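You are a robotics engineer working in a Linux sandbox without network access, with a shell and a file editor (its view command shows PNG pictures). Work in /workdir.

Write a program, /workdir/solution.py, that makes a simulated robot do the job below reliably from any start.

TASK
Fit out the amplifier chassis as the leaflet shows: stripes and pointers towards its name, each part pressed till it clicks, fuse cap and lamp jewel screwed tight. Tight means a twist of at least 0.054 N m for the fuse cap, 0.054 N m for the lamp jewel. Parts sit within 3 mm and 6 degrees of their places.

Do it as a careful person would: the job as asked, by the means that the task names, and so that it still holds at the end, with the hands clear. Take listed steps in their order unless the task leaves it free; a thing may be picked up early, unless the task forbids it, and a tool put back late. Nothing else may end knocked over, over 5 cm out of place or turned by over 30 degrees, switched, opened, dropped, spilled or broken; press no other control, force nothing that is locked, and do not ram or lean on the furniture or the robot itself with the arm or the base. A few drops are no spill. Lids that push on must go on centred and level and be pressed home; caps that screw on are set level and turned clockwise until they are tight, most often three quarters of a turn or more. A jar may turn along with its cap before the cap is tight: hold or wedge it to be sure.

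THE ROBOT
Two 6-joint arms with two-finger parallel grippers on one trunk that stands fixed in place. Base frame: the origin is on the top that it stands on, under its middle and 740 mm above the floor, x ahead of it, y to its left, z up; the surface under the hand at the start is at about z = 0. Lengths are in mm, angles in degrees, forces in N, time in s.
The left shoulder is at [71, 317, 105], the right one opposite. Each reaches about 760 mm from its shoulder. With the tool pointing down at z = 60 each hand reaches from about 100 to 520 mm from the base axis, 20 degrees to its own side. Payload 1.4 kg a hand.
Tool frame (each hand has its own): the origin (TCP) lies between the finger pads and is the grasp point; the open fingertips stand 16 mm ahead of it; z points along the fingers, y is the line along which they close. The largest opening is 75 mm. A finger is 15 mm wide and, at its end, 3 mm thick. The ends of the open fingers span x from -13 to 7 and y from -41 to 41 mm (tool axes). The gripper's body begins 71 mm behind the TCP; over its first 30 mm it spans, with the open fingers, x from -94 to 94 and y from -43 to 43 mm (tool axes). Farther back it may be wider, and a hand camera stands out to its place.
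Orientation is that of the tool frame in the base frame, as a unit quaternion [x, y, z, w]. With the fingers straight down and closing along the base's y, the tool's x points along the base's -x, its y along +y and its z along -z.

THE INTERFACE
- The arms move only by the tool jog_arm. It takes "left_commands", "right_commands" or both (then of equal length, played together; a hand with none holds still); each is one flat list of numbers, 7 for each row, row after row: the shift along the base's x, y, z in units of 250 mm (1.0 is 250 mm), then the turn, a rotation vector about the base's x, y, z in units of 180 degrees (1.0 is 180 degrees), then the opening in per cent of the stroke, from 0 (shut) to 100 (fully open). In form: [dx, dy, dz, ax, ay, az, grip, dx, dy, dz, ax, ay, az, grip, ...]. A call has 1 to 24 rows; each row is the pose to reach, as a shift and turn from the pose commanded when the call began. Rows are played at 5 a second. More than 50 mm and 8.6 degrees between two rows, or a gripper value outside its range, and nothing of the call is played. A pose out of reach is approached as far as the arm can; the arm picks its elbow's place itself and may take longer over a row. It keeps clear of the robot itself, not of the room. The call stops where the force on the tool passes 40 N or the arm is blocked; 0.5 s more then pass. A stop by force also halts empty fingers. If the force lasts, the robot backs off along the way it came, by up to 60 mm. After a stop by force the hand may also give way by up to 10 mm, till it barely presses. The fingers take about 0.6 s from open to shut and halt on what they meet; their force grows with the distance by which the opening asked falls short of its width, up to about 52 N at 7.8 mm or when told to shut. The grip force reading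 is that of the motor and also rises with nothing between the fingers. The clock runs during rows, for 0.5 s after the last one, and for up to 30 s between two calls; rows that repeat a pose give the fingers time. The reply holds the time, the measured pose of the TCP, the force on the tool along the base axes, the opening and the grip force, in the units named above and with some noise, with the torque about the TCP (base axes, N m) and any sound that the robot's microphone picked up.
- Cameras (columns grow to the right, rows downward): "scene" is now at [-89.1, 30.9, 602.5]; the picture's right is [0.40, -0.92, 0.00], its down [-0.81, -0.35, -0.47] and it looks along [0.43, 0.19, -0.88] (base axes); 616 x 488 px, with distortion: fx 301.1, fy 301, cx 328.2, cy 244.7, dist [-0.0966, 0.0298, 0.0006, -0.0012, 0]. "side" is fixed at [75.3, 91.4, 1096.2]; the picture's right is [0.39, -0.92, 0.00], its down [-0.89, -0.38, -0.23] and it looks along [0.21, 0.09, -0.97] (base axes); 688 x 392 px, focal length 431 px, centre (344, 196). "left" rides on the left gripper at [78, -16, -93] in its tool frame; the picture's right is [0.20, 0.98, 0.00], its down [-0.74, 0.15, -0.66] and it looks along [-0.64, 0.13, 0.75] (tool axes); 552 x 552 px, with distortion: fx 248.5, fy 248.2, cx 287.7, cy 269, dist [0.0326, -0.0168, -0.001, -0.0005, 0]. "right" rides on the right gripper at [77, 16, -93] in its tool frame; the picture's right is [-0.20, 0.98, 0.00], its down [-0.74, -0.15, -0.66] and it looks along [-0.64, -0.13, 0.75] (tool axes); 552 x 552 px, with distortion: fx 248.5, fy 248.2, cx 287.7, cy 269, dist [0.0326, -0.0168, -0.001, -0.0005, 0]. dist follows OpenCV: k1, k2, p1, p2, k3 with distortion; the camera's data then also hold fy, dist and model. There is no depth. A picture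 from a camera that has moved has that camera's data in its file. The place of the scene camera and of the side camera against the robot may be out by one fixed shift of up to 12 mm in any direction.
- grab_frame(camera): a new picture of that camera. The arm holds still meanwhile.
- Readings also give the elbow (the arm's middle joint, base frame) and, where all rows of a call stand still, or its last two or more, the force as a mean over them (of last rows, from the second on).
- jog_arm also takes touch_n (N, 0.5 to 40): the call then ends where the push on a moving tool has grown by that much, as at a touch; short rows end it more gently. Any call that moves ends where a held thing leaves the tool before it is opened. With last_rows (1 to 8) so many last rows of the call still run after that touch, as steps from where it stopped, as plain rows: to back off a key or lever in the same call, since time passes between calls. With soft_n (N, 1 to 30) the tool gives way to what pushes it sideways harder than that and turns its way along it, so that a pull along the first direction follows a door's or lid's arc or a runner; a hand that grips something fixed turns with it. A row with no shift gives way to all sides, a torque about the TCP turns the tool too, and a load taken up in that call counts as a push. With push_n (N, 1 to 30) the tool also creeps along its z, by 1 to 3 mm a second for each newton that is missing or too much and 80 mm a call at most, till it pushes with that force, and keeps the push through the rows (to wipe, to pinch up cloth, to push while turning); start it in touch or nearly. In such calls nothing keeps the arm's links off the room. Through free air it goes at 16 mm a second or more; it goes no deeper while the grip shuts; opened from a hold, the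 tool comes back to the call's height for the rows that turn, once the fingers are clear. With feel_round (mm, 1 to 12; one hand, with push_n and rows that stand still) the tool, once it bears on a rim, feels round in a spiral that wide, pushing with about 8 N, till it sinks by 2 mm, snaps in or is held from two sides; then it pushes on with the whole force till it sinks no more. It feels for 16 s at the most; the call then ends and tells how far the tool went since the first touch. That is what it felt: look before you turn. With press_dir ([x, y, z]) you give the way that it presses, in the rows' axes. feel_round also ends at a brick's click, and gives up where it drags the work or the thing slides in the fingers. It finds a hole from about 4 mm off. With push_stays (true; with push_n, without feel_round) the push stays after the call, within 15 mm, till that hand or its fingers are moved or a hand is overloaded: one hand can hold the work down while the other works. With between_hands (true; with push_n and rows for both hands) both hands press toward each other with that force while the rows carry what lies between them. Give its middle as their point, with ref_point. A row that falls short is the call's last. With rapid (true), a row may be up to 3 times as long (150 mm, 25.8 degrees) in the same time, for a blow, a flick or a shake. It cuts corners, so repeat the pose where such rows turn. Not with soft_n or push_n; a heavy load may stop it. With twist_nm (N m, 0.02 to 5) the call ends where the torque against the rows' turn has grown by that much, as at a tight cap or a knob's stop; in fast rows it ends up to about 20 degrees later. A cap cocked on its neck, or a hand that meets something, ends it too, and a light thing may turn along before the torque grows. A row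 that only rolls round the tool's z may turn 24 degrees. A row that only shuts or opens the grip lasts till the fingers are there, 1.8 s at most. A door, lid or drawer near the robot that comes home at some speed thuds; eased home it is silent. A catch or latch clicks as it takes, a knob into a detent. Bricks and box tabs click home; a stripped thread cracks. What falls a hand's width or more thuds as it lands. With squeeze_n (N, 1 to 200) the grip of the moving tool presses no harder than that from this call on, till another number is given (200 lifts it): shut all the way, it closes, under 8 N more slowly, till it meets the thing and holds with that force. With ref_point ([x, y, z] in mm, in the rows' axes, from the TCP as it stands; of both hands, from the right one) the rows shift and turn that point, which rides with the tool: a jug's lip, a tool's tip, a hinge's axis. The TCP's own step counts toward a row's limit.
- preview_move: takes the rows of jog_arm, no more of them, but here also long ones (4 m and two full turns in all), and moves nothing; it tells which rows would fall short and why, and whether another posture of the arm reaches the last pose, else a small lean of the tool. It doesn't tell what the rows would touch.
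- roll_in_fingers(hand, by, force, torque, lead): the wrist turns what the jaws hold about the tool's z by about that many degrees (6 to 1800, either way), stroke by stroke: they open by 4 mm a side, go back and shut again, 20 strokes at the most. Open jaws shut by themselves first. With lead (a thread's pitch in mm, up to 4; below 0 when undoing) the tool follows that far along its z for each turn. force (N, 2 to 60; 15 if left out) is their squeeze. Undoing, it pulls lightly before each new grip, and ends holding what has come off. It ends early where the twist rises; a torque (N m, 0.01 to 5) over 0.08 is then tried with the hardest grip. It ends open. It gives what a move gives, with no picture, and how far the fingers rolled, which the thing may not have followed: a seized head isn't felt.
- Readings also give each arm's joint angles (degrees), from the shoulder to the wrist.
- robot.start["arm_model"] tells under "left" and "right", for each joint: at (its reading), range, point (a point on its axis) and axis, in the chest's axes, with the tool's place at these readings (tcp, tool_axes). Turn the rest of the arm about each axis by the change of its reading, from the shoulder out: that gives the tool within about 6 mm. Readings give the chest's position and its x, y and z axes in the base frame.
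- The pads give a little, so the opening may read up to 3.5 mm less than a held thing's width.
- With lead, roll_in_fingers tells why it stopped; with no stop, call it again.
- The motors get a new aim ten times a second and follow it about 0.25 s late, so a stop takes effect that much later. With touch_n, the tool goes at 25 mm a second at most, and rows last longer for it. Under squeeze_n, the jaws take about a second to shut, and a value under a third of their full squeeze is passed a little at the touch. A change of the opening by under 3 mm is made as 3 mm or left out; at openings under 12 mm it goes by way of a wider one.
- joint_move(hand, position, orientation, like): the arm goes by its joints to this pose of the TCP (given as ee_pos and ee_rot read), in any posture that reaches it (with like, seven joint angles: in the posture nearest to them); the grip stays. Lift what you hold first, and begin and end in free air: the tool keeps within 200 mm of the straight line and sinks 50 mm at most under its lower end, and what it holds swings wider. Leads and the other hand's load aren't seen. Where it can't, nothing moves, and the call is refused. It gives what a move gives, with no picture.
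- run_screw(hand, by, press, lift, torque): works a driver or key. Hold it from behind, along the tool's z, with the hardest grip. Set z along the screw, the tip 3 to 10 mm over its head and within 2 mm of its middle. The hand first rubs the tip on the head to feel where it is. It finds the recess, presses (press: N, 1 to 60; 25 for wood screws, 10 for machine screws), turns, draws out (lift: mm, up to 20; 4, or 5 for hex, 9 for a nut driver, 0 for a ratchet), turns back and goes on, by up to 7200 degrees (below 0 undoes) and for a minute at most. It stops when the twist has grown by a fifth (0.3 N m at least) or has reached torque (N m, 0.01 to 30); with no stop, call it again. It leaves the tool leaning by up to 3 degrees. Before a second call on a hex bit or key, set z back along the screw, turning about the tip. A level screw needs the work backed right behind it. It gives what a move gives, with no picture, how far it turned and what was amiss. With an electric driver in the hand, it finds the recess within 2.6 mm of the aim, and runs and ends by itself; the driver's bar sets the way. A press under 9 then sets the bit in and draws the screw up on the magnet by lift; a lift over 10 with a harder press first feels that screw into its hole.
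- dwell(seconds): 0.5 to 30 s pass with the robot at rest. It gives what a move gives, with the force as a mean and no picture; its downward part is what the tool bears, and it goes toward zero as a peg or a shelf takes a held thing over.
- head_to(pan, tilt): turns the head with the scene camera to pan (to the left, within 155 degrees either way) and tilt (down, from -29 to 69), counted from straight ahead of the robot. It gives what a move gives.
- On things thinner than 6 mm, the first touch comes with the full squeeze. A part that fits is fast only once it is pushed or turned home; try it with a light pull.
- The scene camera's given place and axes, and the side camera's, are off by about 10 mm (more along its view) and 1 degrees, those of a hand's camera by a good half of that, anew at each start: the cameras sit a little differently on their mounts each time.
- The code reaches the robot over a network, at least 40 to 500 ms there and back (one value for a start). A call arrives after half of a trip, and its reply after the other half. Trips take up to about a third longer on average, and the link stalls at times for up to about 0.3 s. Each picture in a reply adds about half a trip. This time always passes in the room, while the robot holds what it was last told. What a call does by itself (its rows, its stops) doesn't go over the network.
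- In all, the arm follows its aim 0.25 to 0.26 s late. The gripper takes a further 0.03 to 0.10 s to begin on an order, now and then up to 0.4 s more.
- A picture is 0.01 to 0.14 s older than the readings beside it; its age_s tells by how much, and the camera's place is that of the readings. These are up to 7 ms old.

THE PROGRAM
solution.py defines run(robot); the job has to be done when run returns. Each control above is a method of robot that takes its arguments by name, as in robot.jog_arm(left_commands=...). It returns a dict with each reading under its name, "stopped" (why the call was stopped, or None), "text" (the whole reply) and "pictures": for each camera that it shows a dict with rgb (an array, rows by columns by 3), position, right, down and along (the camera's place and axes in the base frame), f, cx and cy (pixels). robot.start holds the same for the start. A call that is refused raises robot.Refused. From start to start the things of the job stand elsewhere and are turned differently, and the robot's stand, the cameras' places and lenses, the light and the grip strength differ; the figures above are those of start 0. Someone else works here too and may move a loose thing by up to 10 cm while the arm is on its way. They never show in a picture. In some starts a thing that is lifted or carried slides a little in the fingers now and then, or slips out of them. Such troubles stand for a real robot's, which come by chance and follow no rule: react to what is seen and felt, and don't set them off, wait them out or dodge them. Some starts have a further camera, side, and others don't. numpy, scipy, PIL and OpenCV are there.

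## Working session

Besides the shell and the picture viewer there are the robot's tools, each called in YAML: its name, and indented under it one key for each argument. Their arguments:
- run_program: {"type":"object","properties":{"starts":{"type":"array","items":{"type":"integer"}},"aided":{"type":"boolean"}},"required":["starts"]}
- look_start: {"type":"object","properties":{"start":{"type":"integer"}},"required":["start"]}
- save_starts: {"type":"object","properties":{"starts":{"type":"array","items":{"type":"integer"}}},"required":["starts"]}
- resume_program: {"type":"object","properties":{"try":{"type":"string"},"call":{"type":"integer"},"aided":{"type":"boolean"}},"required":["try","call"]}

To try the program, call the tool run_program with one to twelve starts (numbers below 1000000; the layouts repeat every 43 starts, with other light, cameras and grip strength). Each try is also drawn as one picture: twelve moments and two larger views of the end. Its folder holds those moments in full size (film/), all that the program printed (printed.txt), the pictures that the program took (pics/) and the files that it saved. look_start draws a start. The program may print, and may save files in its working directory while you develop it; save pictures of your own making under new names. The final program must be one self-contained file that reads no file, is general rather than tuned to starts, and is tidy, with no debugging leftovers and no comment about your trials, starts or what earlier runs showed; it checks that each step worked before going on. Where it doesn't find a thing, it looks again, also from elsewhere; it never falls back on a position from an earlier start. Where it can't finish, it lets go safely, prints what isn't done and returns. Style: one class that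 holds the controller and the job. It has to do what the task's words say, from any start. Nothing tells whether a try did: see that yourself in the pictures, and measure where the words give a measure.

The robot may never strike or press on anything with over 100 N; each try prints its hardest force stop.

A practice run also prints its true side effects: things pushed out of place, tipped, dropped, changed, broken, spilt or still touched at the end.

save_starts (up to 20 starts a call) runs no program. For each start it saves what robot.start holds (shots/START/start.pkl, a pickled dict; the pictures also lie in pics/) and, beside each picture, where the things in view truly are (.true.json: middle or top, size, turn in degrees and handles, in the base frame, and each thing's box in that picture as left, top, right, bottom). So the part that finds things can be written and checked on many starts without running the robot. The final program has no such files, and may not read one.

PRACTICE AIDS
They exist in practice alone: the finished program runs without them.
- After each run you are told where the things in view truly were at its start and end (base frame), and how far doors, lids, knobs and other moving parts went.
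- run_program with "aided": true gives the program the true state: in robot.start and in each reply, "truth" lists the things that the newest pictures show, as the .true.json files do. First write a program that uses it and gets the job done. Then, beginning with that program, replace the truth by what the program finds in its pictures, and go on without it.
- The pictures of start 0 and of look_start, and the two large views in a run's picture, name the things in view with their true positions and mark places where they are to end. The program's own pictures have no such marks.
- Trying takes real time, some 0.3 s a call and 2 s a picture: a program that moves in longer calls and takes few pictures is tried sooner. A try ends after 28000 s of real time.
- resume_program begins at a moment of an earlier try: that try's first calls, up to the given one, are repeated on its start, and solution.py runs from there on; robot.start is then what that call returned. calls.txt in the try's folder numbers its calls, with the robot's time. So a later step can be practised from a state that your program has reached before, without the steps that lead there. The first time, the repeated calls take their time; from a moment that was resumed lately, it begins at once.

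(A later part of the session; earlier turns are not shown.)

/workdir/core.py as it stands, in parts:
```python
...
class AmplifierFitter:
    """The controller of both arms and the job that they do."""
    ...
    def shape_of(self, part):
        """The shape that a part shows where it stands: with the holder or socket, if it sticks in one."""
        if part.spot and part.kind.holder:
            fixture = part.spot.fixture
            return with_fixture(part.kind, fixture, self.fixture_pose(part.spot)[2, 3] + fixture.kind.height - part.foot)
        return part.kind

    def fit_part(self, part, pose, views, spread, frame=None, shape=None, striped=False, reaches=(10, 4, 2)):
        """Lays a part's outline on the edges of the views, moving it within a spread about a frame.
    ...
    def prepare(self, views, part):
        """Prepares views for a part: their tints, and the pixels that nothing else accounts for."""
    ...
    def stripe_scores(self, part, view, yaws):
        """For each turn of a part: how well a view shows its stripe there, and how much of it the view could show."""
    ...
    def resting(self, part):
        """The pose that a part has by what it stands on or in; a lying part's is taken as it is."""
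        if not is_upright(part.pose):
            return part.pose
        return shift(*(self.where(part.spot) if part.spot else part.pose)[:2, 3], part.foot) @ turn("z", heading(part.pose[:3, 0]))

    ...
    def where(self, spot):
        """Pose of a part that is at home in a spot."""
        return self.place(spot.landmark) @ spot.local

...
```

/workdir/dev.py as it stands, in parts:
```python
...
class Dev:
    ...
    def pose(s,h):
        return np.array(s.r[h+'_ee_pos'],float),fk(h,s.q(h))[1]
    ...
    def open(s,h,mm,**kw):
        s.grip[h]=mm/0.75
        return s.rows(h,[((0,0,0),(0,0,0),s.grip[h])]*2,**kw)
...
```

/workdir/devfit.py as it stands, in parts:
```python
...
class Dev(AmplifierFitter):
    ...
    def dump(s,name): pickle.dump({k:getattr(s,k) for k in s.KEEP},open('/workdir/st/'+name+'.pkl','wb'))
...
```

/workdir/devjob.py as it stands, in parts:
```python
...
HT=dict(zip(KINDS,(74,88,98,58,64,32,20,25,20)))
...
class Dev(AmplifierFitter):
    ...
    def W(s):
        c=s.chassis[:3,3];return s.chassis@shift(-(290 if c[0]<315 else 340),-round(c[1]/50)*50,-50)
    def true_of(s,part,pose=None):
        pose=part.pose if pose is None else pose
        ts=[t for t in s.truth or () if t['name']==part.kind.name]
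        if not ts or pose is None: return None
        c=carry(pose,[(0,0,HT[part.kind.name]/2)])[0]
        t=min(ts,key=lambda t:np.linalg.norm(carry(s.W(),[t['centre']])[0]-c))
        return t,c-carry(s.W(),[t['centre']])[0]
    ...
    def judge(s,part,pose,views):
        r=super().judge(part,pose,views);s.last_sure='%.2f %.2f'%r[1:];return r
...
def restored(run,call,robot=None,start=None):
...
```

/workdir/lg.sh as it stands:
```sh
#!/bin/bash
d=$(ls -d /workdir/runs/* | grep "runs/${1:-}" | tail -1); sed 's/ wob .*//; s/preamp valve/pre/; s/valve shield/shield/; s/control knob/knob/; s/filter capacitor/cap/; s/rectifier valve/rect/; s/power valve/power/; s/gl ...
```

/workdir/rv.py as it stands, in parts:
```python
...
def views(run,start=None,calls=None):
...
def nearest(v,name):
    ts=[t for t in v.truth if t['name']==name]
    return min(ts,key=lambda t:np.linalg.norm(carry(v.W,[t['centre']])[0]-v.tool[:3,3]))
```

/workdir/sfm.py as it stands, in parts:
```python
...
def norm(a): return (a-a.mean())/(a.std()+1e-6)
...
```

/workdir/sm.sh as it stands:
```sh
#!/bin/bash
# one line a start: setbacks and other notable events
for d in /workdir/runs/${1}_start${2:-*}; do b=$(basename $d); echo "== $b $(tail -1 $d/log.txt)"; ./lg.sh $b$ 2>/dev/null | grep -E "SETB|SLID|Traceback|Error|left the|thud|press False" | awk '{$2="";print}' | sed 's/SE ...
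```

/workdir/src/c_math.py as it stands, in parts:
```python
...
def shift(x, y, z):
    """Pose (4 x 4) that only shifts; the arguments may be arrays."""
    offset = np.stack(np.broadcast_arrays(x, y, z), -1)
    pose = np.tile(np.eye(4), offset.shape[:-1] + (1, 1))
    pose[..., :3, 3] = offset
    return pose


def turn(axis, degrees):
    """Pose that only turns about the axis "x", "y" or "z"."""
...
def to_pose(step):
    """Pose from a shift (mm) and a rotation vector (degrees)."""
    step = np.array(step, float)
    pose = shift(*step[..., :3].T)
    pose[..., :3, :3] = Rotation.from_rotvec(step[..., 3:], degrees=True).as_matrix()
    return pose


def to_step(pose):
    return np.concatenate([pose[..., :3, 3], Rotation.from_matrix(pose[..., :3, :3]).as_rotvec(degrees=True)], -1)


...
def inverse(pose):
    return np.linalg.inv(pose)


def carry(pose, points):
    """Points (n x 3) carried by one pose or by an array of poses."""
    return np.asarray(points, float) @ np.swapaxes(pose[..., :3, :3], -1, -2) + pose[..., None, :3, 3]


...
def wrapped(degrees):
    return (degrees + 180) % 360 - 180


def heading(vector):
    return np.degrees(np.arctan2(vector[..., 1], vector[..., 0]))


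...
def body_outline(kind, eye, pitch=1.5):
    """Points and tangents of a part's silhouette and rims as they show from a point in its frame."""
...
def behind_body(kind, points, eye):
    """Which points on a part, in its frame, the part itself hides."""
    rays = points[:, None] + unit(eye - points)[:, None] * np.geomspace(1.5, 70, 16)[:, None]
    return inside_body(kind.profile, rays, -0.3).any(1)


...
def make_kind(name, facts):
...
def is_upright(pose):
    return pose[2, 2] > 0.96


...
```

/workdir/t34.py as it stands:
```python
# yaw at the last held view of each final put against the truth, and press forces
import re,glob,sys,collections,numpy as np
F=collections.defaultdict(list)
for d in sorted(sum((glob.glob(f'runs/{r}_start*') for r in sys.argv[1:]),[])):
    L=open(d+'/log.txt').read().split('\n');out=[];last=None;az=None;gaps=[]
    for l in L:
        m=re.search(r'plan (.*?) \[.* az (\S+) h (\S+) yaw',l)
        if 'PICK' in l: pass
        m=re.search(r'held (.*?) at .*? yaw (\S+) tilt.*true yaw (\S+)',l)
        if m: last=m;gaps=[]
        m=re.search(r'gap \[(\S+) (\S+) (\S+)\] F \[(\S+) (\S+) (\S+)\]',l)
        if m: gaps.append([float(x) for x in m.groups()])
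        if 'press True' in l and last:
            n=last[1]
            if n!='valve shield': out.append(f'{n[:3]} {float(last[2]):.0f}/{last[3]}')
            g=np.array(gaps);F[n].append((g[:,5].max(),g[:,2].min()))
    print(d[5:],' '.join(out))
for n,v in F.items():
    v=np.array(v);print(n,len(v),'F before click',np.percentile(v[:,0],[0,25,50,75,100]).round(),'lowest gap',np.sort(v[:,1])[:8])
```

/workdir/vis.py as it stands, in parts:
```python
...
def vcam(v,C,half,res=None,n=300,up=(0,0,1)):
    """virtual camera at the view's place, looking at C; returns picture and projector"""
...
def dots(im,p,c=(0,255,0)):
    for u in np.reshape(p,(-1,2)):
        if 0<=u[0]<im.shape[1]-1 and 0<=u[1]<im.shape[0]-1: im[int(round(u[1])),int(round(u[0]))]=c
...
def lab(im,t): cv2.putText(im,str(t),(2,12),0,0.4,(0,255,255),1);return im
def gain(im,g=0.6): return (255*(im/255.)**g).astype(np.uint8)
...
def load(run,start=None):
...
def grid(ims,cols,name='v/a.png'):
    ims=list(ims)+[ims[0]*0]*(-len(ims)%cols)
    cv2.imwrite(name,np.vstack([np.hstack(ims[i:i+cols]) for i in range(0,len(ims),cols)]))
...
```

run_program:
  starts: [15,18,20,28,32,34]
  aided: true

```text
start 15: the program ran to its end; ended at 2237 s after 932 calls; force stops 0; side effects: none; picture: runs/037_start15/film.png
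truly, at the start (base frame, mm): filter capacitor middle [340.0, 390.0, 44.0], turned -87.0 degrees; filter capacitor middle [340.0, 230.0, 44.0], turned -80.0 degrees; rectifier valve middle [339.0, 569.0, 19.0], turned 130.0 degrees; power valve middle [417.0, 310.0, 51.0], turned -97.0 degrees; power valve middle [417.0, 230.0, 51.0], turned -95.0 degrees; preamp valve middle [263.0, 390.0, 38.0], turned -81.0 degrees; preamp valve middle [263.0, 310.0, 38.0], turned -102.0 degrees; preamp valve middle [263.0, 230.0, 38.0], turned -82.0 degrees; valve shield middle [417.0, -230.0, 37.0], turned -83.0 degrees; valve shield middle [417.0, -310.0, 37.0], turned -91.0 degrees; valve shield middle [417.0, -390.0, 37.0], turned -95.0 degrees; control knob middle [340.0, -230.0, 15.0], turned -95.0 degrees; control knob middle [340.0, -310.0, 15.0], turned -96.0 degrees; control knob middle [340.0, -390.0, 15.0], turned -91.0 degrees; fuse cap middle [263.0, -310.0, 18.0], turned -90.0 degrees; lamp jewel middle [263.0, -390.0, 15.0], turned -90.0 degrees
truly, at the end (base frame, mm): glass fuse middle [336.0, -82.0, 66.0], turned -90.0 degrees; filter capacitor middle [411.0, -31.0, 87.0], turned -90.0 degrees; filter capacitor middle [411.0, 31.0, 87.0], turned -90.0 degrees; rectifier valve middle [340.0, 108.0, 99.0], turned -85.0 degrees; power valve middle [340.0, 40.0, 94.0], turned -90.0 degrees; power valve middle [339.0, -28.0, 94.0], turned -87.0 degrees; preamp valve middle [270.0, 18.0, 81.0], turned -90.0 degrees; preamp valve middle [270.0, 122.0, 81.0], turned -88.0 degrees; preamp valve middle [270.0, 70.0, 81.0], turned -91.0 degrees; valve shield middle [270.0, 122.0, 80.0], turned 37.0 degrees; valve shield middle [270.0, 70.0, 80.0], turned -20.0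 degrees; valve shield middle [270.0, 18.0, 80.0], turned -14.0 degrees; control knob middle [270.0, -32.0, 60.0], turned -89.0 degrees; control knob middle [270.0, -78.0, 60.0], turned -89.0 degrees; control knob middle [270.0, -124.0, 60.0], turned -89.0 degrees; fuse cap middle [336.0, -83.0, 75.0], turned -89.0 degrees
the right arm fell short: out of reach, approached as far as the arm can: row 4 (row 4: joint 6 at its end (1 is at the shoulder); short by 6.0 mm
the chassis is fitted out
done 17

start 18: the program ran to its end; ended at 2272 s after 925 calls; force stops 0; side effects: none; picture: runs/037_start18/film.png
truly, at the start (base frame, mm): filter capacitor middle [340.0, 590.0, 44.0], turned -87.0 degrees; filter capacitor middle [340.0, 430.0, 44.0], turned -80.0 degrees; rectifier valve middle [413.0, 743.0, 19.0], turned 27.0 degrees; power valve middle [417.0, 510.0, 51.0], turned -97.0 degrees; power valve middle [417.0, 430.0, 51.0], turned -95.0 degrees; preamp valve middle [263.0, 590.0, 38.0], turned -81.0 degrees; preamp valve middle [263.0, 510.0, 38.0], turned -102.0 degrees; preamp valve middle [263.0, 430.0, 38.0], turned -82.0 degrees; valve shield middle [417.0, -30.0, 37.0], turned -83.0 degrees; valve shield middle [417.0, -110.0, 37.0], turned -91.0 degrees; valve shield middle [417.0, -190.0, 37.0], turned -95.0 degrees; control knob middle [340.0, -30.0, 15.0], turned -95.0 degrees; control knob middle [340.0, -110.0, 15.0], turned -96.0 degrees; control knob middle [340.0, -190.0, 15.0], turned -91.0 degrees; fuse cap middle [263.0, -110.0, 18.0], turned -90.0 degrees; lamp jewel middle [263.0, -190.0, 15.0], turned -90.0 degrees
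truly, at the end (base frame, mm): filter capacitor middle [412.0, 231.0, 87.0], turned -90.0 degrees; filter capacitor middle [412.0, 169.0, 87.0], turned -90.0 degrees; rectifier valve middle [340.0, 308.0, 99.0], turned -89.0 degrees; power valve middle [340.0, 240.0, 94.0], turned -90.0 degrees; power valve middle [340.0, 172.0, 94.0], turned -90.0 degrees; preamp valve middle [270.0, 218.0, 81.0], turned -92.0 degrees; preamp valve middle [245.0, 283.0, 59.0], turned 141.0 degrees; preamp valve middle [271.0, 270.0, 81.0], turned -90.0 degrees; valve shield middle [270.0, 322.0, 80.0], turned -169.0 degrees; valve shield middle [270.0, 270.0, 80.0], turned 9.0 degrees; valve shield middle [270.0, 218.0, 80.0], turned 76.0 degrees; control knob middle [270.0, 168.0, 60.0], turned -89.0 degrees; control knob middle [270.0, 122.0, 60.0], turned -90.0 degrees; control knob middle [270.0, 76.0, 60.0], turned -89.0 degrees; fuse cap middle [336.0, 117.0, 75.0], turned -55.0 degrees; lamp jewel middle [324.0, 72.0, 61.0], turned -50.0 degrees
a valve shield does not go into its place
a valve shield did not stay where it was put
the chassis is fitted out
done 17

start 20: the program ran to its end; ended at 2027 s after 905 calls; force stops 0; side effects: none; picture: runs/037_start20/film.png
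truly, at the start (base frame, mm): filter capacitor middle [351.0, 429.0, 42.0], turned -19.0 degrees; filter capacitor middle [340.0, 230.0, 44.0], turned -80.0 degrees; rectifier valve middle [429.0, 430.0, 25.0], turned -43.0 degrees; power valve middle [422.0, 355.0, 21.0], turned -83.0 degrees; power valve middle [417.0, 230.0, 51.0], turned -95.0 degrees; preamp valve middle [263.0, 390.0, 38.0], turned -81.0 degrees; preamp valve middle [263.0, 310.0, 38.0], turned -102.0 degrees; preamp valve middle [263.0, 230.0, 38.0], turned -82.0 degrees; valve shield middle [417.0, -230.0, 37.0], turned -83.0 degrees; valve shield middle [417.0, -310.0, 37.0], turned -91.0 degrees; valve shield middle [417.0, -390.0, 37.0], turned -95.0 degrees; control knob middle [340.0, -230.0, 15.0], turned -95.0 degrees; control knob middle [340.0, -310.0, 15.0], turned -96.0 degrees; control knob middle [340.0, -390.0, 15.0], turned -91.0 degrees; fuse cap middle [263.0, -310.0, 18.0], turned -90.0 degrees; lamp jewel middle [263.0, -390.0, 15.0], turned -90.0 degrees
truly, at the end (base frame, mm): glass fuse middle [336.0, -83.0, 66.0], turned -91.0 degrees; filter capacitor middle [411.0, 31.0, 87.0], turned -90.0 degrees; filter capacitor middle [412.0, -31.0, 87.0], turned -90.0 degrees; rectifier valve middle [341.0, 108.0, 99.0], turned -91.0 degrees; power valve middle [340.0, 40.0, 94.0], turned -89.0 degrees; power valve middle [340.0, -28.0, 94.0], turned -90.0 degrees; preamp valve middle [270.0, 18.0, 81.0], turned -91.0 degrees; preamp valve middle [270.0, 122.0, 81.0], turned -90.0 degrees; preamp valve middle [270.0, 70.0, 81.0], turned -90.0 degrees; valve shield middle [270.0, 122.0, 80.0], turned 68.0 degrees; valve shield middle [270.0, 70.0, 80.0], turned -90.0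 degrees; valve shield middle [270.0, 18.0, 80.0], turned -60.0 degrees; control knob middle [270.0, -78.0, 60.0], turned -90.0 degrees; control knob middle [270.0, -32.0, 60.0], turned -91.0 degrees; control knob middle [270.0, -124.0, 60.0], turned -89.0 degrees; fuse cap middle [336.0, -83.0, 75.0], turned -90.0 degrees
a control knob is not where it was
the chassis is fitted out
done 17

start 28: the program ran to its end; ended at 2618 s after 1177 calls; force stops 0; side effects: none; picture: runs/037_start28/film.png
truly, at the start (base frame, mm): filter capacitor middle [334.0, 537.0, 44.0], turned -87.0 degrees; filter capacitor middle [335.0, 377.0, 44.0], turned -80.0 degrees; rectifier valve middle [345.0, 580.0, 26.0], turned -74.0 degrees; power valve middle [427.0, 492.0, 21.0], turned -105.0 degrees; power valve middle [412.0, 378.0, 51.0], turned -94.0 degrees; preamp valve middle [257.0, 537.0, 38.0], turned -81.0 degrees; preamp valve middle [258.0, 457.0, 38.0], turned -102.0 degrees; preamp valve middle [258.0, 377.0, 38.0], turned -82.0 degrees; valve shield middle [417.0, -80.0, 37.0], turned -83.0 degrees; valve shield middle [417.0, -160.0, 37.0], turned -91.0 degrees; valve shield middle [417.0, -240.0, 37.0], turned -95.0 degrees; control knob middle [340.0, -80.0, 15.0], turned -95.0 degrees; control knob middle [340.0, -160.0, 15.0], turned -96.0 degrees; control knob middle [340.0, -240.0, 15.0], turned -91.0 degrees; fuse cap middle [263.0, -160.0, 18.0], turned -90.0 degrees; lamp jewel middle [263.0, -240.0, 15.0], turned -90.0 degrees
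truly, at the end (base frame, mm): filter capacitor middle [413.0, 181.0, 87.0], turned -91.0 degrees; filter capacitor middle [413.0, 119.0, 87.0], turned -90.0 degrees; rectifier valve middle [341.0, 258.0, 99.0], turned -91.0 degrees; power valve middle [341.0, 190.0, 94.0], turned -87.0 degrees; power valve middle [341.0, 122.0, 94.0], turned -90.0 degrees; preamp valve middle [270.0, 168.0, 81.0], turned -90.0 degrees; preamp valve middle [270.0, 220.0, 81.0], turned -90.0 degrees; preamp valve middle [270.0, 272.0, 81.0], turned -88.0 degrees; valve shield middle [270.0, 272.0, 80.0], turned -23.0 degrees; valve shield middle [270.0, 220.0, 80.0], turned -42.0 degrees; valve shield middle [270.0, 168.0, 80.0], turned -44.0 degrees; control knob middle [270.0, 118.0, 60.0], turned -91.0 degrees; control knob middle [270.0, 72.0, 60.0], turned -89.0 degrees; control knob middle [270.0, 26.0, 60.0], turned -91.0 degrees; fuse cap middle [336.0, 67.0, 75.0], turned 116.0 degrees; lamp jewel middle [324.0, 22.0, 61.0], turned -140.0 degrees
a power valve did not stay where it was put
a rectifier valve stands otherwise than it seemed
a rectifier valve is not where it was
a control knob is not where it was
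the chassis is fitted out
done 17

start 32: the program ran to its end; ended at 2167 s after 936 calls; force stops 0; side effects: none; picture: runs/037_start32/film.png
truly, at the start (base frame, mm): filter capacitor middle [347.0, 533.0, 17.0], turned -86.0 degrees; filter capacitor middle [340.0, 230.0, 44.0], turned -80.0 degrees; rectifier valve middle [444.0, 349.0, 25.0], turned -80.0 degrees; power valve middle [417.0, 310.0, 51.0], turned -97.0 degrees; power valve middle [417.0, 230.0, 51.0], turned -95.0 degrees; preamp valve middle [263.0, 390.0, 38.0], turned -81.0 degrees; preamp valve middle [263.0, 310.0, 38.0], turned -102.0 degrees; preamp valve middle [263.0, 230.0, 38.0], turned -82.0 degrees; valve shield middle [417.0, -230.0, 37.0], turned -83.0 degrees; valve shield middle [417.0, -310.0, 37.0], turned -91.0 degrees; valve shield middle [417.0, -390.0, 37.0], turned -95.0 degrees; control knob middle [340.0, -230.0, 15.0], turned -95.0 degrees; control knob middle [340.0, -310.0, 15.0], turned -96.0 degrees; control knob middle [340.0, -390.0, 15.0], turned -91.0 degrees; fuse cap middle [263.0, -310.0, 18.0], turned -90.0 degrees; lamp jewel middle [263.0, -390.0, 15.0], turned -90.0 degrees
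truly, at the end (base frame, mm): glass fuse middle [336.0, -83.0, 66.0], turned -90.0 degrees; filter capacitor middle [413.0, 31.0, 87.0], turned -90.0 degrees; filter capacitor middle [411.0, -31.0, 87.0], turned -90.0 degrees; rectifier valve middle [341.0, 108.0, 99.0], turned -90.0 degrees; power valve middle [340.0, 40.0, 94.0], turned -91.0 degrees; power valve middle [340.0, -28.0, 94.0], turned -89.0 degrees; preamp valve middle [270.0, 18.0, 81.0], turned -90.0 degrees; preamp valve middle [270.0, 122.0, 81.0], turned -89.0 degrees; preamp valve middle [270.0, 70.0, 81.0], turned -90.0 degrees; valve shield middle [270.0, 70.0, 80.0], turned -14.0 degrees; valve shield middle [270.0, 122.0, 80.0], turned -70.0 degrees; valve shield middle [270.0, 18.0, 80.0], turned -24.0 degrees; control knob middle [270.0, -78.0, 60.0], turned -90.0 degrees; control knob middle [270.0, -32.0, 60.0], turned -91.0 degrees; control knob middle [270.0, -124.0, 60.0], turned -89.0 degrees; fuse cap middle [336.0, -83.0, 75.0], turned -90.0 degrees
the chassis is fitted out
done 17

start 34: the program ran to its end; ended at 2249 s after 972 calls; force stops 0; side effects: none; picture: runs/037_start34/film.png
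truly, at the start (base frame, mm): filter capacitor middle [374.0, 676.0, 21.0], turned -87.0 degrees; filter capacitor middle [340.0, 480.0, 44.0], turned -80.0 degrees; rectifier valve middle [449.0, 669.0, 25.0], turned -20.0 degrees; power valve middle [417.0, 560.0, 51.0], turned -97.0 degrees; power valve middle [417.0, 480.0, 51.0], turned -95.0 degrees; preamp valve middle [263.0, 640.0, 38.0], turned -81.0 degrees; preamp valve middle [263.0, 560.0, 38.0], turned -102.0 degrees; preamp valve middle [263.0, 480.0, 38.0], turned -82.0 degrees; valve shield middle [417.0, 20.0, 37.0], turned -83.0 degrees; valve shield middle [417.0, -60.0, 37.0], turned -91.0 degrees; valve shield middle [417.0, -140.0, 37.0], turned -95.0 degrees; control knob middle [340.0, 20.0, 15.0], turned -95.0 degrees; control knob middle [340.0, -60.0, 15.0], turned -96.0 degrees; control knob middle [340.0, -140.0, 15.0], turned -91.0 degrees; fuse cap middle [263.0, -60.0, 18.0], turned -90.0 degrees; lamp jewel middle [263.0, -140.0, 15.0], turned -90.0 degrees
truly, at the end (base frame, mm): filter capacitor middle [412.0, 281.0, 87.0], turned -90.0 degrees; filter capacitor middle [412.0, 219.0, 87.0], turned -90.0 degrees; rectifier valve middle [340.0, 358.0, 99.0], turned -91.0 degrees; power valve middle [340.0, 290.0, 94.0], turned -90.0 degrees; power valve middle [340.0, 222.0, 94.0], turned -90.0 degrees; preamp valve middle [270.0, 372.0, 81.0], turned -90.0 degrees; preamp valve middle [270.0, 320.0, 81.0], turned -90.0 degrees; preamp valve middle [270.0, 268.0, 81.0], turned -90.0 degrees; valve shield middle [270.0, 372.0, 80.0], turned -12.0 degrees; valve shield middle [270.0, 320.0, 80.0], turned -101.0 degrees; valve shield middle [270.0, 268.0, 80.0], turned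 -23.0 degrees; control knob middle [270.0, 218.0, 60.0], turned -91.0 degrees; control knob middle [270.0, 126.0, 60.0], turned -90.0 degrees; control knob middle [270.0, 172.0, 60.0], turned -91.0 degrees; fuse cap middle [336.0, 167.0, 75.0], turned -60.0 degrees; lamp jewel middle [324.0, 122.0, 61.0], turned -50.0 degrees
a control knob is not where it was
the chassis is fitted out
done 17
```

```bash
cd /workdir; ./sm.sh 037; W=190 ./lg.sh '037_start18$' | awk '/seat 7/{f=1} /seat 9/{f=0} f' | cut -c1-170
```

```text
== 037_start15  932  2237s done 17 cpu 122
133  power SLID [0.8 -0.8 -2.2 -0.4 -0.3 -2.9];823  the right arm fell short: out of reach, approached as far as the ;

== 037_start18  925  2272s done 17 cpu 135
328  shield SLID [-12.9 -4.6 3.7 -4.8 13.4 0];381  a shield does not go into its place;397  a shield did not stay where it was put;

== 037_start20  905  2027s done 17 cpu 148
233  rect SLID [-0.8 -0.5 -1.7 -0.1 0.2 0];472  shield SLID [0.6 -0.4 -2.3 0.3 -0.5 0];805  a knob is not where it was;

== 037_start28 1177  2618s done 17 cpu 202
197  power SLID [15.1 -2.7 -6.5 -1.6 -8.9 0];243  a power did not stay where it was put;367  a rect stands otherwise than it seemed;379  a rect is not where it was;944  fuse cap SLID [-3.6 -4.3 3.4 0.7 -0.6 0];1058  a knob is not where it was;

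== 037_start32  936  2167s done 17 cpu 133
203  power SLID [0.4 -0.1 -1.9 0.1 -0.1 -1.5];264  rect SLID [-5.2 -1.9 -3 -2 5.4 0];

== 037_start34  972  2249s done 17 cpu 147
106  cap SLID [3 -0.5 1 -0.3 -1.4 0];857  a knob is not where it was;

 287 684s === seat 7 pre cpu 62
 287 684s plan pre [-76.4 310.3 -41] left cost 7.1 tilt 20 az -30 h 37 yaw 0 final 0.3s
 287 684s PICK left pre at [-76.4 310.3 -41] yaw -11.2 | err [0.6 0.3 0] T -12 tilt 0 foot -41
 292 696s m True 0.74 0.52 pre at [-76.9 309.9 -41] yaw -11.7 | err [0.1 -0.1 0] T -12 tilt 0 foot -41 known marks 7
 295 703s m True 0.66 0.34 pre at [-77 310.1 -40.9] yaw -11.8 | err [0 0.1 0.1] T -12 tilt 0 foot -41 known marks 2
 298 709s opening 19.7
 298 709s PUT [-70 122 2] yaw 0
 301 716s held pre at [-69.3 122 35.1] yaw -1.4 tilt 0.2 | err [0.6 0.1 0.1] T 0 tilt 0 foot 35 sup 0.59 0.48 apart 1.3 marks 7
 304 723s held pre at [-69.9 122.1 14.3] yaw -0.3 | err [0.1 0.2 0.3] T 1 tilt 0 foot 14 sup 0.69 0.57 apart 0.6 marks 5
 306 729s lower [0.1 -0.4 5.7] F [-0.5 -0.6 3.3]
 306 729s gap [0.1 -0.4 5.7] F [-0.5 -0.6 3.3]
 307 731s gap [-0.4 -0.3 4.6] F [0.4 1.2 10.5]
 308 733s gap [-0.7 0.4 2.7] F [0 -0.5 12.6]
 309 735s ! heard: snap
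 309 735s gap [-1.2 0.7 -1.4] F [0.4 -0.2 14.5]
 309 735s gap [-1.2 0.7 -1.4] F [0.4 -0.2 14.5]
 310 738s press True [0.3 0.1 -0.4]
 312 741s === seat 8 shield cpu 66
 312 741s plan shield [77.2 -230.8 -45] left cost 12.7 tilt 20 az -160 h 53 yaw 30 final 0.3s
 312 741s plan shield [77.1 -310.8 -45.2] left cost 15.4 tilt 30 az -50 h 51 yaw 120 final 1.4s
 312 741s plan shield [76.2 -390.6 -45] right cost 15.8 tilt 10 az 30 h 52 yaw 30 via [-160 -210 -50] 1.4s
 312 741s PICK left shield at [77.2 -230.8 -45] yaw -0.2 | err [0.2 -0.8 0] T 7 tilt 0 foot -45
 317 756s m True 0.37 0.59 shield at [77.7 -229.4 -45] yaw -0.2 | err [0.7 0.7 0] T 7 tilt 0 foot -45 marks 0
 321 766s m True 0.40 0.40 shield at [77.4 -230.3 -45] yaw -0.2 | err [0.4 -0.3 0] T 7 tilt 0 foot -45 marks 0
 324 772s opening 27.1
 324 772s PUT [-70 122 -1.5] yaw 30
 328 784s held shield at [-78.6 110.2 86.9] yaw 29.2 tilt 14.5 | err [-3.3 -3.8 2.8] T 37 tilt 0 foot 83 sup 0.40 0.47 apart 22.9 SLID [-12.9 -4.6 3.7 -4.8 13.4 0] marks 
 331 791s held shield at [-69.4 122 64] yaw 30.1 tilt 0.3 | err [-3.2 -3.9 1] T 38 tilt 14 foot 60 sup 0.70 0.66 apart 0.7 marks 0
 334 804s lower [10.6 5.7 15.2] F [-0.7 1.8 7.4]
 338 813s held shield at [-69.2 120.6 64.3] yaw 29.7 tilt 0.3 | err [-3.1 -4.3 1.3] T 38 tilt 14 foot 60 sup 0.71 0.67 apart 0.7 marks 0
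 341 826s lower [9.9 5.9 13.7] F [-0.8 2.5 6.8]
 345 835s held shield at [-71.3 120.5 64] yaw 29.9 tilt 0.3 | err [-3.1 -4.5 1] T 38 tilt 14 foot 59 sup 0.71 0.66 apart 0.5 marks 0
 348 848s lower [7.7 4 12.3] F [-1.9 0.5 7.5]
 352 856s held shield at [-68.2 122.3 63.6] yaw 29.7 tilt 0.3 | err [-3.1 -4.7 1.6] T 38 tilt 14 foot 59 sup 0.70 0.65 apart 3.6 marks 0
 355 869s lower [7.5 5.5 13.4] F [-1.4 0.8 7.9]
 360 882s held shield at [-68 120.9 63.9] yaw 30 | err [-3 -4.1 0.9] T 38 tilt 14 foot 60 sup 0.68 0.64 apart 0.5 marks 0
 363 894s lower [9.4 3.9 12.7] F [0.1 -0.9 6.3]
 368 911s settle [1 -0.3 -0.1] [0.1 -0.8 -1.1] [-1.1 0.2 0.3] q [28.7 -30.5 130 73.4 120.7 -103.1]
 369 911s held shield at [-71.4 122.4 65] yaw 29.9 tilt 0.3 | err [-3.3 -4.5 1] T 38 tilt 14 foot 61 sup 0.68 0.64 apart 0.4 marks 0
 372 923s lower [10.4 6 13.6] F [0.2 2.5 5.2]
 373 927s ! heard: pop
 377 936s held shield at [-71.6 118.3 64.1] yaw 29.7 tilt 0.3 | err [-3.5 -4.6 1.1] T 38 tilt 14 foot 60 sup 0.67 0.64 apart 0.5 marks 0
 380 949s lower [3 5.9 12] F [-1.8 -0.6 8.1]
 381 953s SETBACK a shield does not go into its place
 381 953s === seat 8 shield cpu 77
 382 954s PUT [40 260 -45] yaw 290
 387 972s held shield at [39.6 258.4 -21.1] yaw -70.4 | err [-3.5 3.4 0.9] T -60 tilt 6 foot -24 sup 0.69 0.78 apart 2.7 marks 0
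 390 978s held shield at [39.6 258.7 -40.9] yaw -70.2 tilt 0.2 | err [-3.3 2.7 1.1] T -59 tilt 5 foot -44 sup 0.69 0.79 apart 2.7 marks 0
 392 984s lower [0.3 0.6 1.7] F [-1.4 -0.4 1.3]
 397 990s m False 0.27 0.09 shield at [39.9 260 -45] yaw -70.3 | err [-6.1 7 0] T -60 tilt 0 foot -45 marks 0
 397 990s SETBACK a shield did not stay where it was put
 397 990s === seat 8 shield cpu 80
 397 990s LOCATE shield [39.9 260 -45]
 406 1007s match shield at [45.7 253.3 -44.7] yaw -70.3 | err [-0.3 0.2 0.3] T -60 tilt 0 foot -45
 414 1026s match shield at [45.9 252.7 -44.9] yaw -0.3 | err [0 -0.2 0.1] T -60 tilt 0 foot -45
 414 1026s m True 0.62 0.31 shield at [45.9 252.7 -44.9] yaw -0.3 | err [-0.1 -0.2 0.1] T -60 tilt 0 foot -45 marks 0
 414 1026s plan shield [45.9 252.7 -44.9] left cost 8.5 tilt 10 az 30 h 52 yaw 340 final 0.2s
 414 1026s plan shield [77.3 -310.8 -45.2] right cost 16.6 tilt 10 az 10 h 52 yaw 20 via [-160 -280 -50] 1.4s
 414 1026s plan shield [76.5 -390.6 -45] right cost 17.1 tilt 10 az 50 h 52 yaw 60 via [-160 -210 -50] 1.4s
 414 1026s PICK left shield at [45.9 252.7 -44.9] yaw -0.3 | err [-0.1 -0.2 0.1] T -60 tilt 0 foot -45
 418 1044s m True 0.57 0.34 shield at [45.7 252.7 -44.9] yaw -0.3 | err [-0.3 -0.4 0.1] T -60 tilt 0 foot -45 marks 0
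 421 1050s m True 0.52 0.41 shield at [44.9 253.1 -44.7] yaw -0.3 | err [-1.1 0.1 0.3] T -60 tilt 0 foot -45 marks 0
 424 1056s m True 0.54 0.40 shield at [45 253.2 -44.9] yaw -0.3 | err [-1 0.1 0.1] T -60 tilt 0 foot -45 marks 0
 427 1062s opening 26.2
 427 1062s PUT [-70 122 -1.5] yaw 340
 430 1069s held shield at [-70.4 122.2 85.7] yaw -19.8 tilt 0.2 | err [-0.4 0.1 -0.3] T -79 tilt 0 foot 86 sup 0.30 0.26 apart 1.9 marks 5
 434 1080s held shield at [-70.9 121.8 64.6] yaw -19.8 tilt 0.3 | err [-0.7 -0.4 -0.4] T -79 tilt 0 foot 65 sup 0.31 0.28 apart 1.9 marks 5
 437 1093s lower [-0.6 -0.3 0.3] F [-0.6 1.4 1.8]
 437 1093s gap [-0.6 -0.3 0.3] F [-0.6 1.4 1.8]
 438 1095s gap [-1 0 -0.1] F [-0.6 -0.4 5.1]
 439 1097s gap [-1.3 0.6 -0.3] F [-0.6 -1 11.7]
 440 1100s gap [-1.6 0.9 -0.7] F [0.6 0.5 18]
 441 1102s gap [-2.4 0.6 -2.7] F [-0.1 0.6 21.8]
 442 1104s ! heard: snap
 442 1104s gap [-4.1 0.3 -5.8] F [1.1 -0.2 26]
 442 1104s gap [-4.1 0.3 -5.8] F [1.1 -0.2 26]
 443 1107s press True [-0.2 -0.6 -1]
```

```bash
cd /workdir; cat > t41.py <<'F'
from rv import *
import sys
# run name start:calls  -> crops with true outline (green) and believed (red)
name=sys.argv[2];k=make_kind(name,KINDS[name]);ims=[]
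for a in sys.argv[3:]:
    st,calls=a.split(':');st=int(st)
    for v in views(int(sys.argv[1]),st,[int(c) for c in calls.split(',')]):
        t=nearest(v,name);c=carry(v.W,[t['centre']])[0]
        im,pr=vcam(v,c,k.height*0.62,n=420);im=gain(im,0.7);raw=im.copy()
        if t['tilt']<2:
            P=shift(*c)@shift(0,0,-devjob.HT[name]/2-(1 if name=='valve shield' else 0));e=carry(inverse(P),[v.pose[:3,3]])[0];p,_=body_outline(k,e);p=p[~behind_body(k,p,e)]
            dots(im,pr(carry(P,p)))
        ims.append(lab(im,f'{st} {v.call} tilt{t["tilt"]} op{v.opening}'))
grid(ims,3)
F
python3 t41.py 37 "valve shield" 18:321,328,331,430,434 20:472
```

```text
(no output)
```

View /workdir/v/a.png

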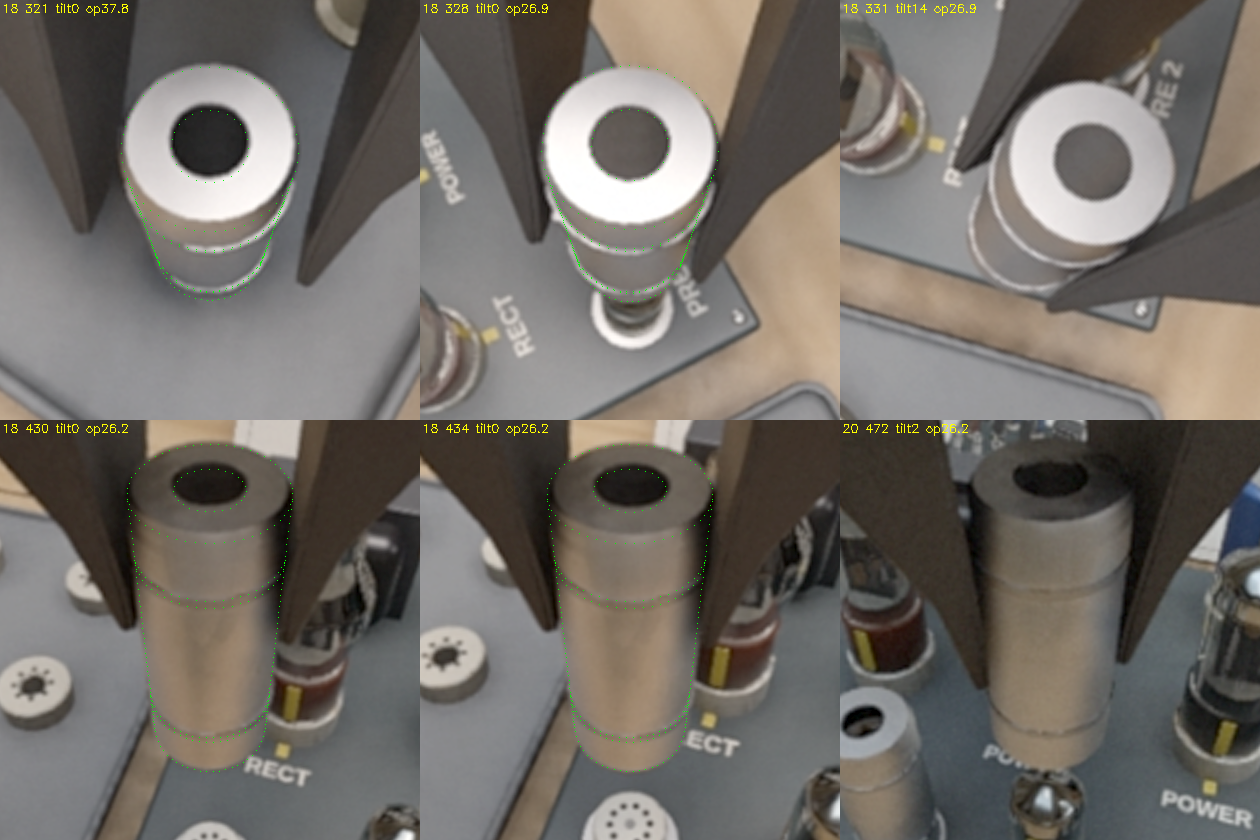

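```bash
cd /workdir; python3 t34.py 035 037; W=190 ./lg.sh '037_start15$' | awk '/seat 4/{f=1} /seat 5/{f=0} f' | tail -32 | cut -c1-150;  W=190 ./lg.sh '037_start15$' | awk '$1>=800 && $1<=835' | cut -c1-150
```

```text
035_start11 fil 0/0 fil -0/0 pow -0/-1 pow -0/0 rec 0/6 pre 0/-2 pre 0/0 pre 0/1 con 1/-4 con -0/1 con 0/-3
035_start15 fil 0/0 fil 0/0 pow -0/-1 pow -0/0 rec -0/-5 pre 0/0 pre 0/1 pre -0/2
035_start18 fil 0/0 fil -0/0 pow -1/-1 pow -0/1 rec -0/-1 pre 0/-2 pre -0/0 pre -0/1 con 0/10 con 0/-1 con -0/1
035_start20 fil -0/0 fil 0/1 pow 0/0 pow 0/0 rec 0/1 pre -0/-1 pre 0/1 pre -0/1 con 0/-3 con -1/-3 con 0/7
035_start28 fil 0/0 fil -0/0 pow -1/-1 pow -1/-1 rec -0/-1 pre 0/0 pre -1/-1 pre 1/1 con 0/-4 con 0/19 con 0/7
035_start32 fil 0/0 fil 0/0 pow 0/0 pow -0/0 rec -0/-1 pre 0/1 pre 0/1 pre -0/0 con 0/-3 con -1/2 con -0/2
035_start42 fil 0/0 fil 0/1 pow 0/0 pow -0/0 rec -0/-1 pre 0/-2 pre -0/0 pre -0/-1 con 0/0 con 0/1 con 0/2
037_start15 fil 0/0 fil 0/0 pow 0/3 pow 0/0 rec 0/5 pre 0/0 pre -1/-1 pre -0/2 con 0/1 con 0/1 con -0/1
037_start18 fil 0/0 fil 0/1 pow -0/0 pow -0/0 rec 1/1 pre 1/-1 pre 0/0 pre -0/1 con -0/1 con 0/0 con -1/1
037_start20 fil 0/0 fil 0/0 pow -0/1 pow 0/1 rec -0/0 pre -1/-2 pre -0/0 pre -0/0 con 0/-1 con 1/1 con 0/1
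037_start28 fil -0/0 fil 0/0 pow 0/0 pow -0/3 rec -0/-1 pre -1/0 pre -0/0 pre -0/2 con 1/-1 con 0/1 con -1/-2
037_start32 fil -0/0 fil 0/0 pow -2/-1 pow -1/-1 rec 0/0 pre 0/0 pre -0/0 pre 0/1 con -0/-1 con 0/1 con -1/0
037_start34 fil 0/0 fil 0/1 pow -1/0 pow 0/0 rec -0/-1 pre -0/0 pre 0/0 pre 0/0 con 1/0 con 1/-1 con -0/0
filter capacitor 26 F before click [12. 15. 18. 19. 20.] lowest gap [-5.5 -5.1 -5.  -5.  -4.6 -4.2 -4.1 -3.7]
power valve 26 F before click [18. 22. 22. 23. 24.] lowest gap [-6.  -5.5 -5.  -4.9 -4.8 -4.6 -4.5 -4.1]
rectifier valve 13 F before click [18. 22. 22. 23. 24.] lowest gap [-5.2 -4.  -3.8 -3.6 -3.3 -3.3 -2.8 -2.3]
preamp valve 39 F before click [12. 14. 15. 16. 19.] lowest gap [-5.  -3.6 -3.5 -2.8 -2.4 -2.4 -2.2 -2.1]
valve shield 39 F before click [20. 22. 22. 24. 26.] lowest gap [-9.3 -7.2 -6.4 -6.2 -6.2 -5.9 -5.8 -5.8]
control knob 36 F before click [14. 18. 19. 20. 21.] lowest gap [-4.6 -4.4 -3.6 -3.5 -3.5 -3.4 -3.3 -3.2]
 211 516s opening 37.4
 211 516s PUT [77.2 390.2 -43] yaw 330
 216 534s settle [-2.2 -0.1 -3] [-0.8 -1.1 -1] [0.4 0.6 0.4] q [-26.7 -1.1 120 26.1 50.7 -46.6]
 217 534s held rect at [77.6 390.9 -6.5] yaw -29.9 tilt 0.2 | err [1.5 0.8 -0.5] T 178 tilt 3 foot -8 sup 0.48 0.42 apart 1.5 marks 0
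 217 534s holder 0.62 left
 219 542s lower [4.9 0.1 9.6] F [1 0.9 0.6]
 220 544s felt -1.7
 223 550s held rect at [75.7 391 -25.5] yaw -29.9 tilt 0.3 | err [1.9 0.1 -0.5] T 178 tilt 3 foot -27 sup 0.44 0.38 apart 1.4 marks 0
 223 550s holder 0.55 left
 225 558s lower [3.1 -0.6 -0.6] F [0 0.2 0.2]
 230 565s m True 0.76 0.42 rect at [76.8 390.2 -43.1] yaw -125.9 | err [1.9 1.1 -0.1] T 178 tilt 0 foot -43 marks 0
 230 565s === seat 4 rect cpu 55
 235 576s m True 0.35 0.42 rect at [75.7 390.4 -42.9] yaw 159.1 | err [0.7 1.4 0.1] T 178 tilt 0 foot -43 marks 0
 239 582s m True 0.36 0.39 rect at [75.9 390.7 -42.8] yaw 172.7 | err [0.9 1.7 0.2] T 178 tilt 0 foot -43 known marks 0
 239 582s plan rect [75.9 390.7 -42.8] left cost 9.9 tilt 10 az -80 h 63 yaw 0 final 0.2s
 239 582s PICK left rect at [75.9 390.7 -42.8] yaw 172.7 | err [0.9 1.7 0.2] T 178 tilt 0 foot -43
 243 593s m True 0.28 0.38 rect at [76.2 391.2 -43] yaw 172.7 | err [1.2 2.1 0] T 178 tilt 0 foot -43 known marks 0
 247 606s settle [-1 -0.4 0.3] [-0.4 0.7 -1.7] [0.1 -0.2 0.5] q [-15.6 21.5 90.9 65 100.9 74.6]
 248 606s m True 0.41 0.36 rect at [76.1 391.3 -43.1] yaw 172.7 | err [1.1 2.3 -0.1] T 178 tilt 0 foot -43 known marks 0
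 251 613s opening 37.4
 251 613s PUT [0 108 0] yaw 0
 256 632s settle [-0.8 -0.7 0.5] [-0.6 -0.4 -1] [1.1 -0.2 0.2] q [36.1 15.6 80.1 76.6 83.1 -45.7]
 257 632s held rect at [1.3 108.7 38.5] yaw 0 tilt 0.2 | err [0.1 -0.4 0.5] T 5 tilt 0 foot 37 sup 0.37 0.31 apart 1.7 marks 11
 261 642s held rect at [-0.4 108.1 17.5] yaw 0.1 tilt 0.3 | err [-0.5 -0.6 0.5] T 5 tilt 0 foot 17 sup 0.38 0.33 apart 1.3 marks 9
 263 649s lower [0.7 -0.2 9.6] F [0.8 0.3 3.8]
 263 649s gap [0.7 -0.2 9.6] F [0.8 0.3 3.8]
 264 651s gap [0.3 -0.5 5.4] F [-0.6 0.3 5.7]
 265 653s gap [-0.5 -0.6 3.7] F [0.1 0.4 13.6]
 266 655s ! heard: snap
 266 655s gap [-0.6 -0.8 -1.3] F [0 0 17.8]
 266 655s gap [-0.6 -0.8 -1.3] F [0 0 17.8]
 267 658s press True [0.9 -0.5 0.3]
 805 1934s stroke [9 30 18 24 30] z [-15.8 -129.6 19.1] open 20.9
 807 1938s === seat 14 knob cpu 111
 807 1938s plan knob [-1.2 -230.2 -44.2] right cost 11.6 tilt 10 az -70 h 23 yaw 0 final 0.1s
 807 1938s plan knob [-1.5 -309.9 -44.1] right cost 11.6 tilt 10 az -70 h 23 yaw 0 final 0.1s
 807 1938s plan knob [-1.4 -390 -44.1] right cost 22.6 tilt 0 az 70 h 23 yaw 0 via [-40 -250 -45] 0.3s
 807 1938s PICK right knob at [-1.2 -230.2 -44.2] yaw -6.6 | err [-1.2 -0.2 0.8] T -5 tilt 0 foot -45
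 812 1950s m True 0.78 0.60 knob at [-0.2 -231.5 -45] yaw -4.6 | err [-0.2 -1.4 0] T -5 tilt 0 foot -45 known marks 0
 815 1956s m True 0.77 0.61 knob at [-0.1 -231.6 -45] yaw -4.9 | err [-0.1 -1.6 0] T -5 tilt 0 foot -45 known marks 0
 818 1962s opening 19.8
 818 1962s PUT [-70 -32 0] yaw 0
 822 1973s held knob at [-69.1 -32.5 38.4] yaw 1.9 tilt 0.3 | err [-0.2 -0.5 -0.6] T 0 tilt 0 foot 39 sup 0.57 0.54 apart 0.4 marks 4
 823 1976s SETBACK the right arm fell short: out of reach, approached as far as the arm can: row 4 (row 4: joint 6 at its end (1 is at the shoulder); 
 823 1976s === seat 14 knob cpu 113
 823 1976s PUT [-80 -270 -45] yaw 340
 827 1990s settle [3.6 -3.2 0.3] [-0.6 1 -1.2] [0.2 -0.3 0.3] q [-14.6 -15.7 136.5 57.3 79.3 81.8]
 828 1990s held knob at [-80.1 -270.9 -20.5] yaw -19.1 tilt 0.5 | err [-0.2 -1.8 -0.5] T -21 tilt 0 foot -21 sup 0.55 0.51 apart 0.5 marks 0
 831 1997s held knob at [-79.9 -271 -40.7] yaw -19.3 tilt 0.5 | err [0 -1.9 0.3] T -21 tilt 0 foot -41 sup 0.58 0.54 apart 0.5 marks 0
 833 2001s lower [1.6 -0.3 0.3] F [0.2 0.5 0.5]
```

```bash
cd /workdir; cat > tstripe.py <<'F'
# yaw error of single standing views, by variant
from rv import *
import os,sys
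out=[]
for run in (35,37):
  for d in sorted(glob.glob(f'runs/{run:03d}_start*')):
    st=int(d.split('start')[1])
    L=[l for l in open(d+'/log.txt') if 'measure True' in l and 'known' in l and 'knob' not in l]
    calls=[int(l.split()[0]) for l in L]
    A=None;ck=None
    cks=sorted(int(f.split('ck')[-1][:-4]) for f in glob.glob(d+'/ck*.pkl'))
    for v in views(run,st,set(calls)):
        if v.call<cks[0]: continue
        c=min([c for c in cks if c>=v.call] or cks[-1:]);c=max(c for c in cks if c<=v.call)
        if c!=ck: A=restored(run,c,None,st);ck=c
        A.places=list(v.places);A.truth=v.truth
        for p,(n,pose,sunk) in zip(A.parts,v.parts): p.pose=pose;p.sunk=sunk
        for p in A.parts:
            if not p.kind.stripe or p.pose is None or not is_upright(p.pose) or not p.spot or p.spot.final: continue
            e=carry(inverse(p.pose),[v.pose[:3,3]])[0]
            if np.linalg.norm(e)>260 or np.linalg.norm((p.pose-A.where(p.spot))[:3,3])>5: continue
            t=A.true_of(p)
            if not t or np.linalg.norm(t[1])>5: continue
            p0=p.pose
            true=heading(v.W[:3,0])+t[0]['yaw']+90
            A.prepare([v],p)
            rest=A.resting(p);pose,paint,sup=AmplifierFitter.judge(A,p,rest,[v])
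            base=rest@to_pose(to_step(inverse(rest)@pose)*0.5)
            fix=lambda P:P@turn('z',true-heading(P[:3,0])+np.random.uniform(-3,3))
            p.pose=fix(base);e=carry(inverse(p.pose),[v.pose[:3,3]])[0];az=heading(-e)
            sc=A.stripe_scores(p,v,np.arange(-6,7,3))[0].max()
            if abs(az)<60 and sc>0.15:
                r=[]
                for P,spread,shape in ((base,0.3,A.shape_of(p)),(base,1.5,A.shape_of(p)),(base,1.5,p.kind),(pose,0.3,A.shape_of(p)),(pose,1.0,p.kind)):
                    Q=A.fit_part(p,fix(P),[v],(spread,spread,0,0,0,4),None,shape,True,(3,2))[0]
                    r.append(wrapped(heading(Q[:3,0])-true))
                out.append((f'{run} {st} {v.call}',p.kind.name,az,np.degrees(np.arctan2(e[2],np.hypot(*e[:2]))),np.linalg.norm(e),sc,*r))
            p.pose=p0
pickle.dump(out,open('stripes.pkl','wb'))
F
time python3 tstripe.py; cat > t42.py <<'F'
import pickle,numpy as np
np.set_printoptions(precision=1,suppress=True,linewidth=170)
O=pickle.load(open('stripes.pkl','rb'));N=np.array([o[1] for o in O]);R=np.array([o[2:] for o in O])
for n in sorted(set(N)):
    for lo,hi in ((0,20),(20,35),(35,45),(45,60)):
        m=(N==n)&(np.abs(R[:,0])>=lo)&(np.abs(R[:,0])<hi)
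        if m.any(): print(n[:5],lo,m.sum(),'rms',np.sqrt((R[m,4:]**2).mean(0)),'max',np.abs(R[m,4:]).max(0))
for o in O:
    if abs(o[6])>4 and abs(o[2])<45: print(o[0],o[1][:5],np.array(o[2:]))
F
python3 t42.py
```

```text
filte 0 55 rms [0.6 1.1 1.2 0.6 0.7] max [1.3 6.7 6.7 1.3 1.4]
filte 20 11 rms [1.1 1.1 1.2 1.1 1.2] max [1.9 1.7 2.1 1.9 2.1]
filte 35 1 rms [0.6 0.6 0.5 0.8 0.6] max [0.6 0.6 0.5 0.8 0.6]
filte 45 3 rms [1.1 1.2 1.  1.2 1. ] max [1.8 1.9 1.6 1.9 1.5]
power 0 70 rms [0.7 0.7 0.6 0.5 0.8] max [3.4 3.2 2.1 1.4 5. ]
power 20 29 rms [1.1 1.2 1.2 1.1 1.1] max [2.9 3.6 4.2 3.7 4. ]
power 35 21 rms [0.7 0.6 0.9 0.6 0.7] max [1.6 1.8 3.  1.7 2.5]
power 45 8 rms [2.1 2.  1.5 2.1 1.5] max [4.4 4.6 3.2 4.5 3.4]
pream 0 121 rms [1.  1.1 0.9 0.9 0.9] max [5.9 7.  2.7 3.3 2.7]
pream 20 54 rms [1.7 1.7 1.8 1.7 1.8] max [3.3 3.5 4.  4.5 5.1]
pream 35 9 rms [2.  2.  1.8 1.9 1.9] max [3.9 4.1 3.3 3.7 3.5]
pream 45 42 rms [3.8 3.9 4.1 4.5 3.8] max [ 9.3  9.4  9.2 12.1  7.2]
recti 0 21 rms [1.4 1.2 2.2 1.3 1.1] max [3.4 3.5 9.  3.5 3.5]
recti 20 4 rms [1.6 1.4 1.  1.2 1. ] max [2.3 2.  1.5 1.7 1.5]
recti 35 4 rms [1.  1.1 1.  1.  1. ] max [1.8 1.8 1.7 1.7 1.6]
recti 45 2 rms [ 8.6  5.2 13.4  2.7  2.4] max [ 9.6  5.3 13.6  3.8  3.3]
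37 18 245 pream [ -6.4  48.9 123.3   1.    5.9   0.1   0.1   0.1   0.2]
real	2m16.847s
user	3m54.236s
sys	0m0.772s
```

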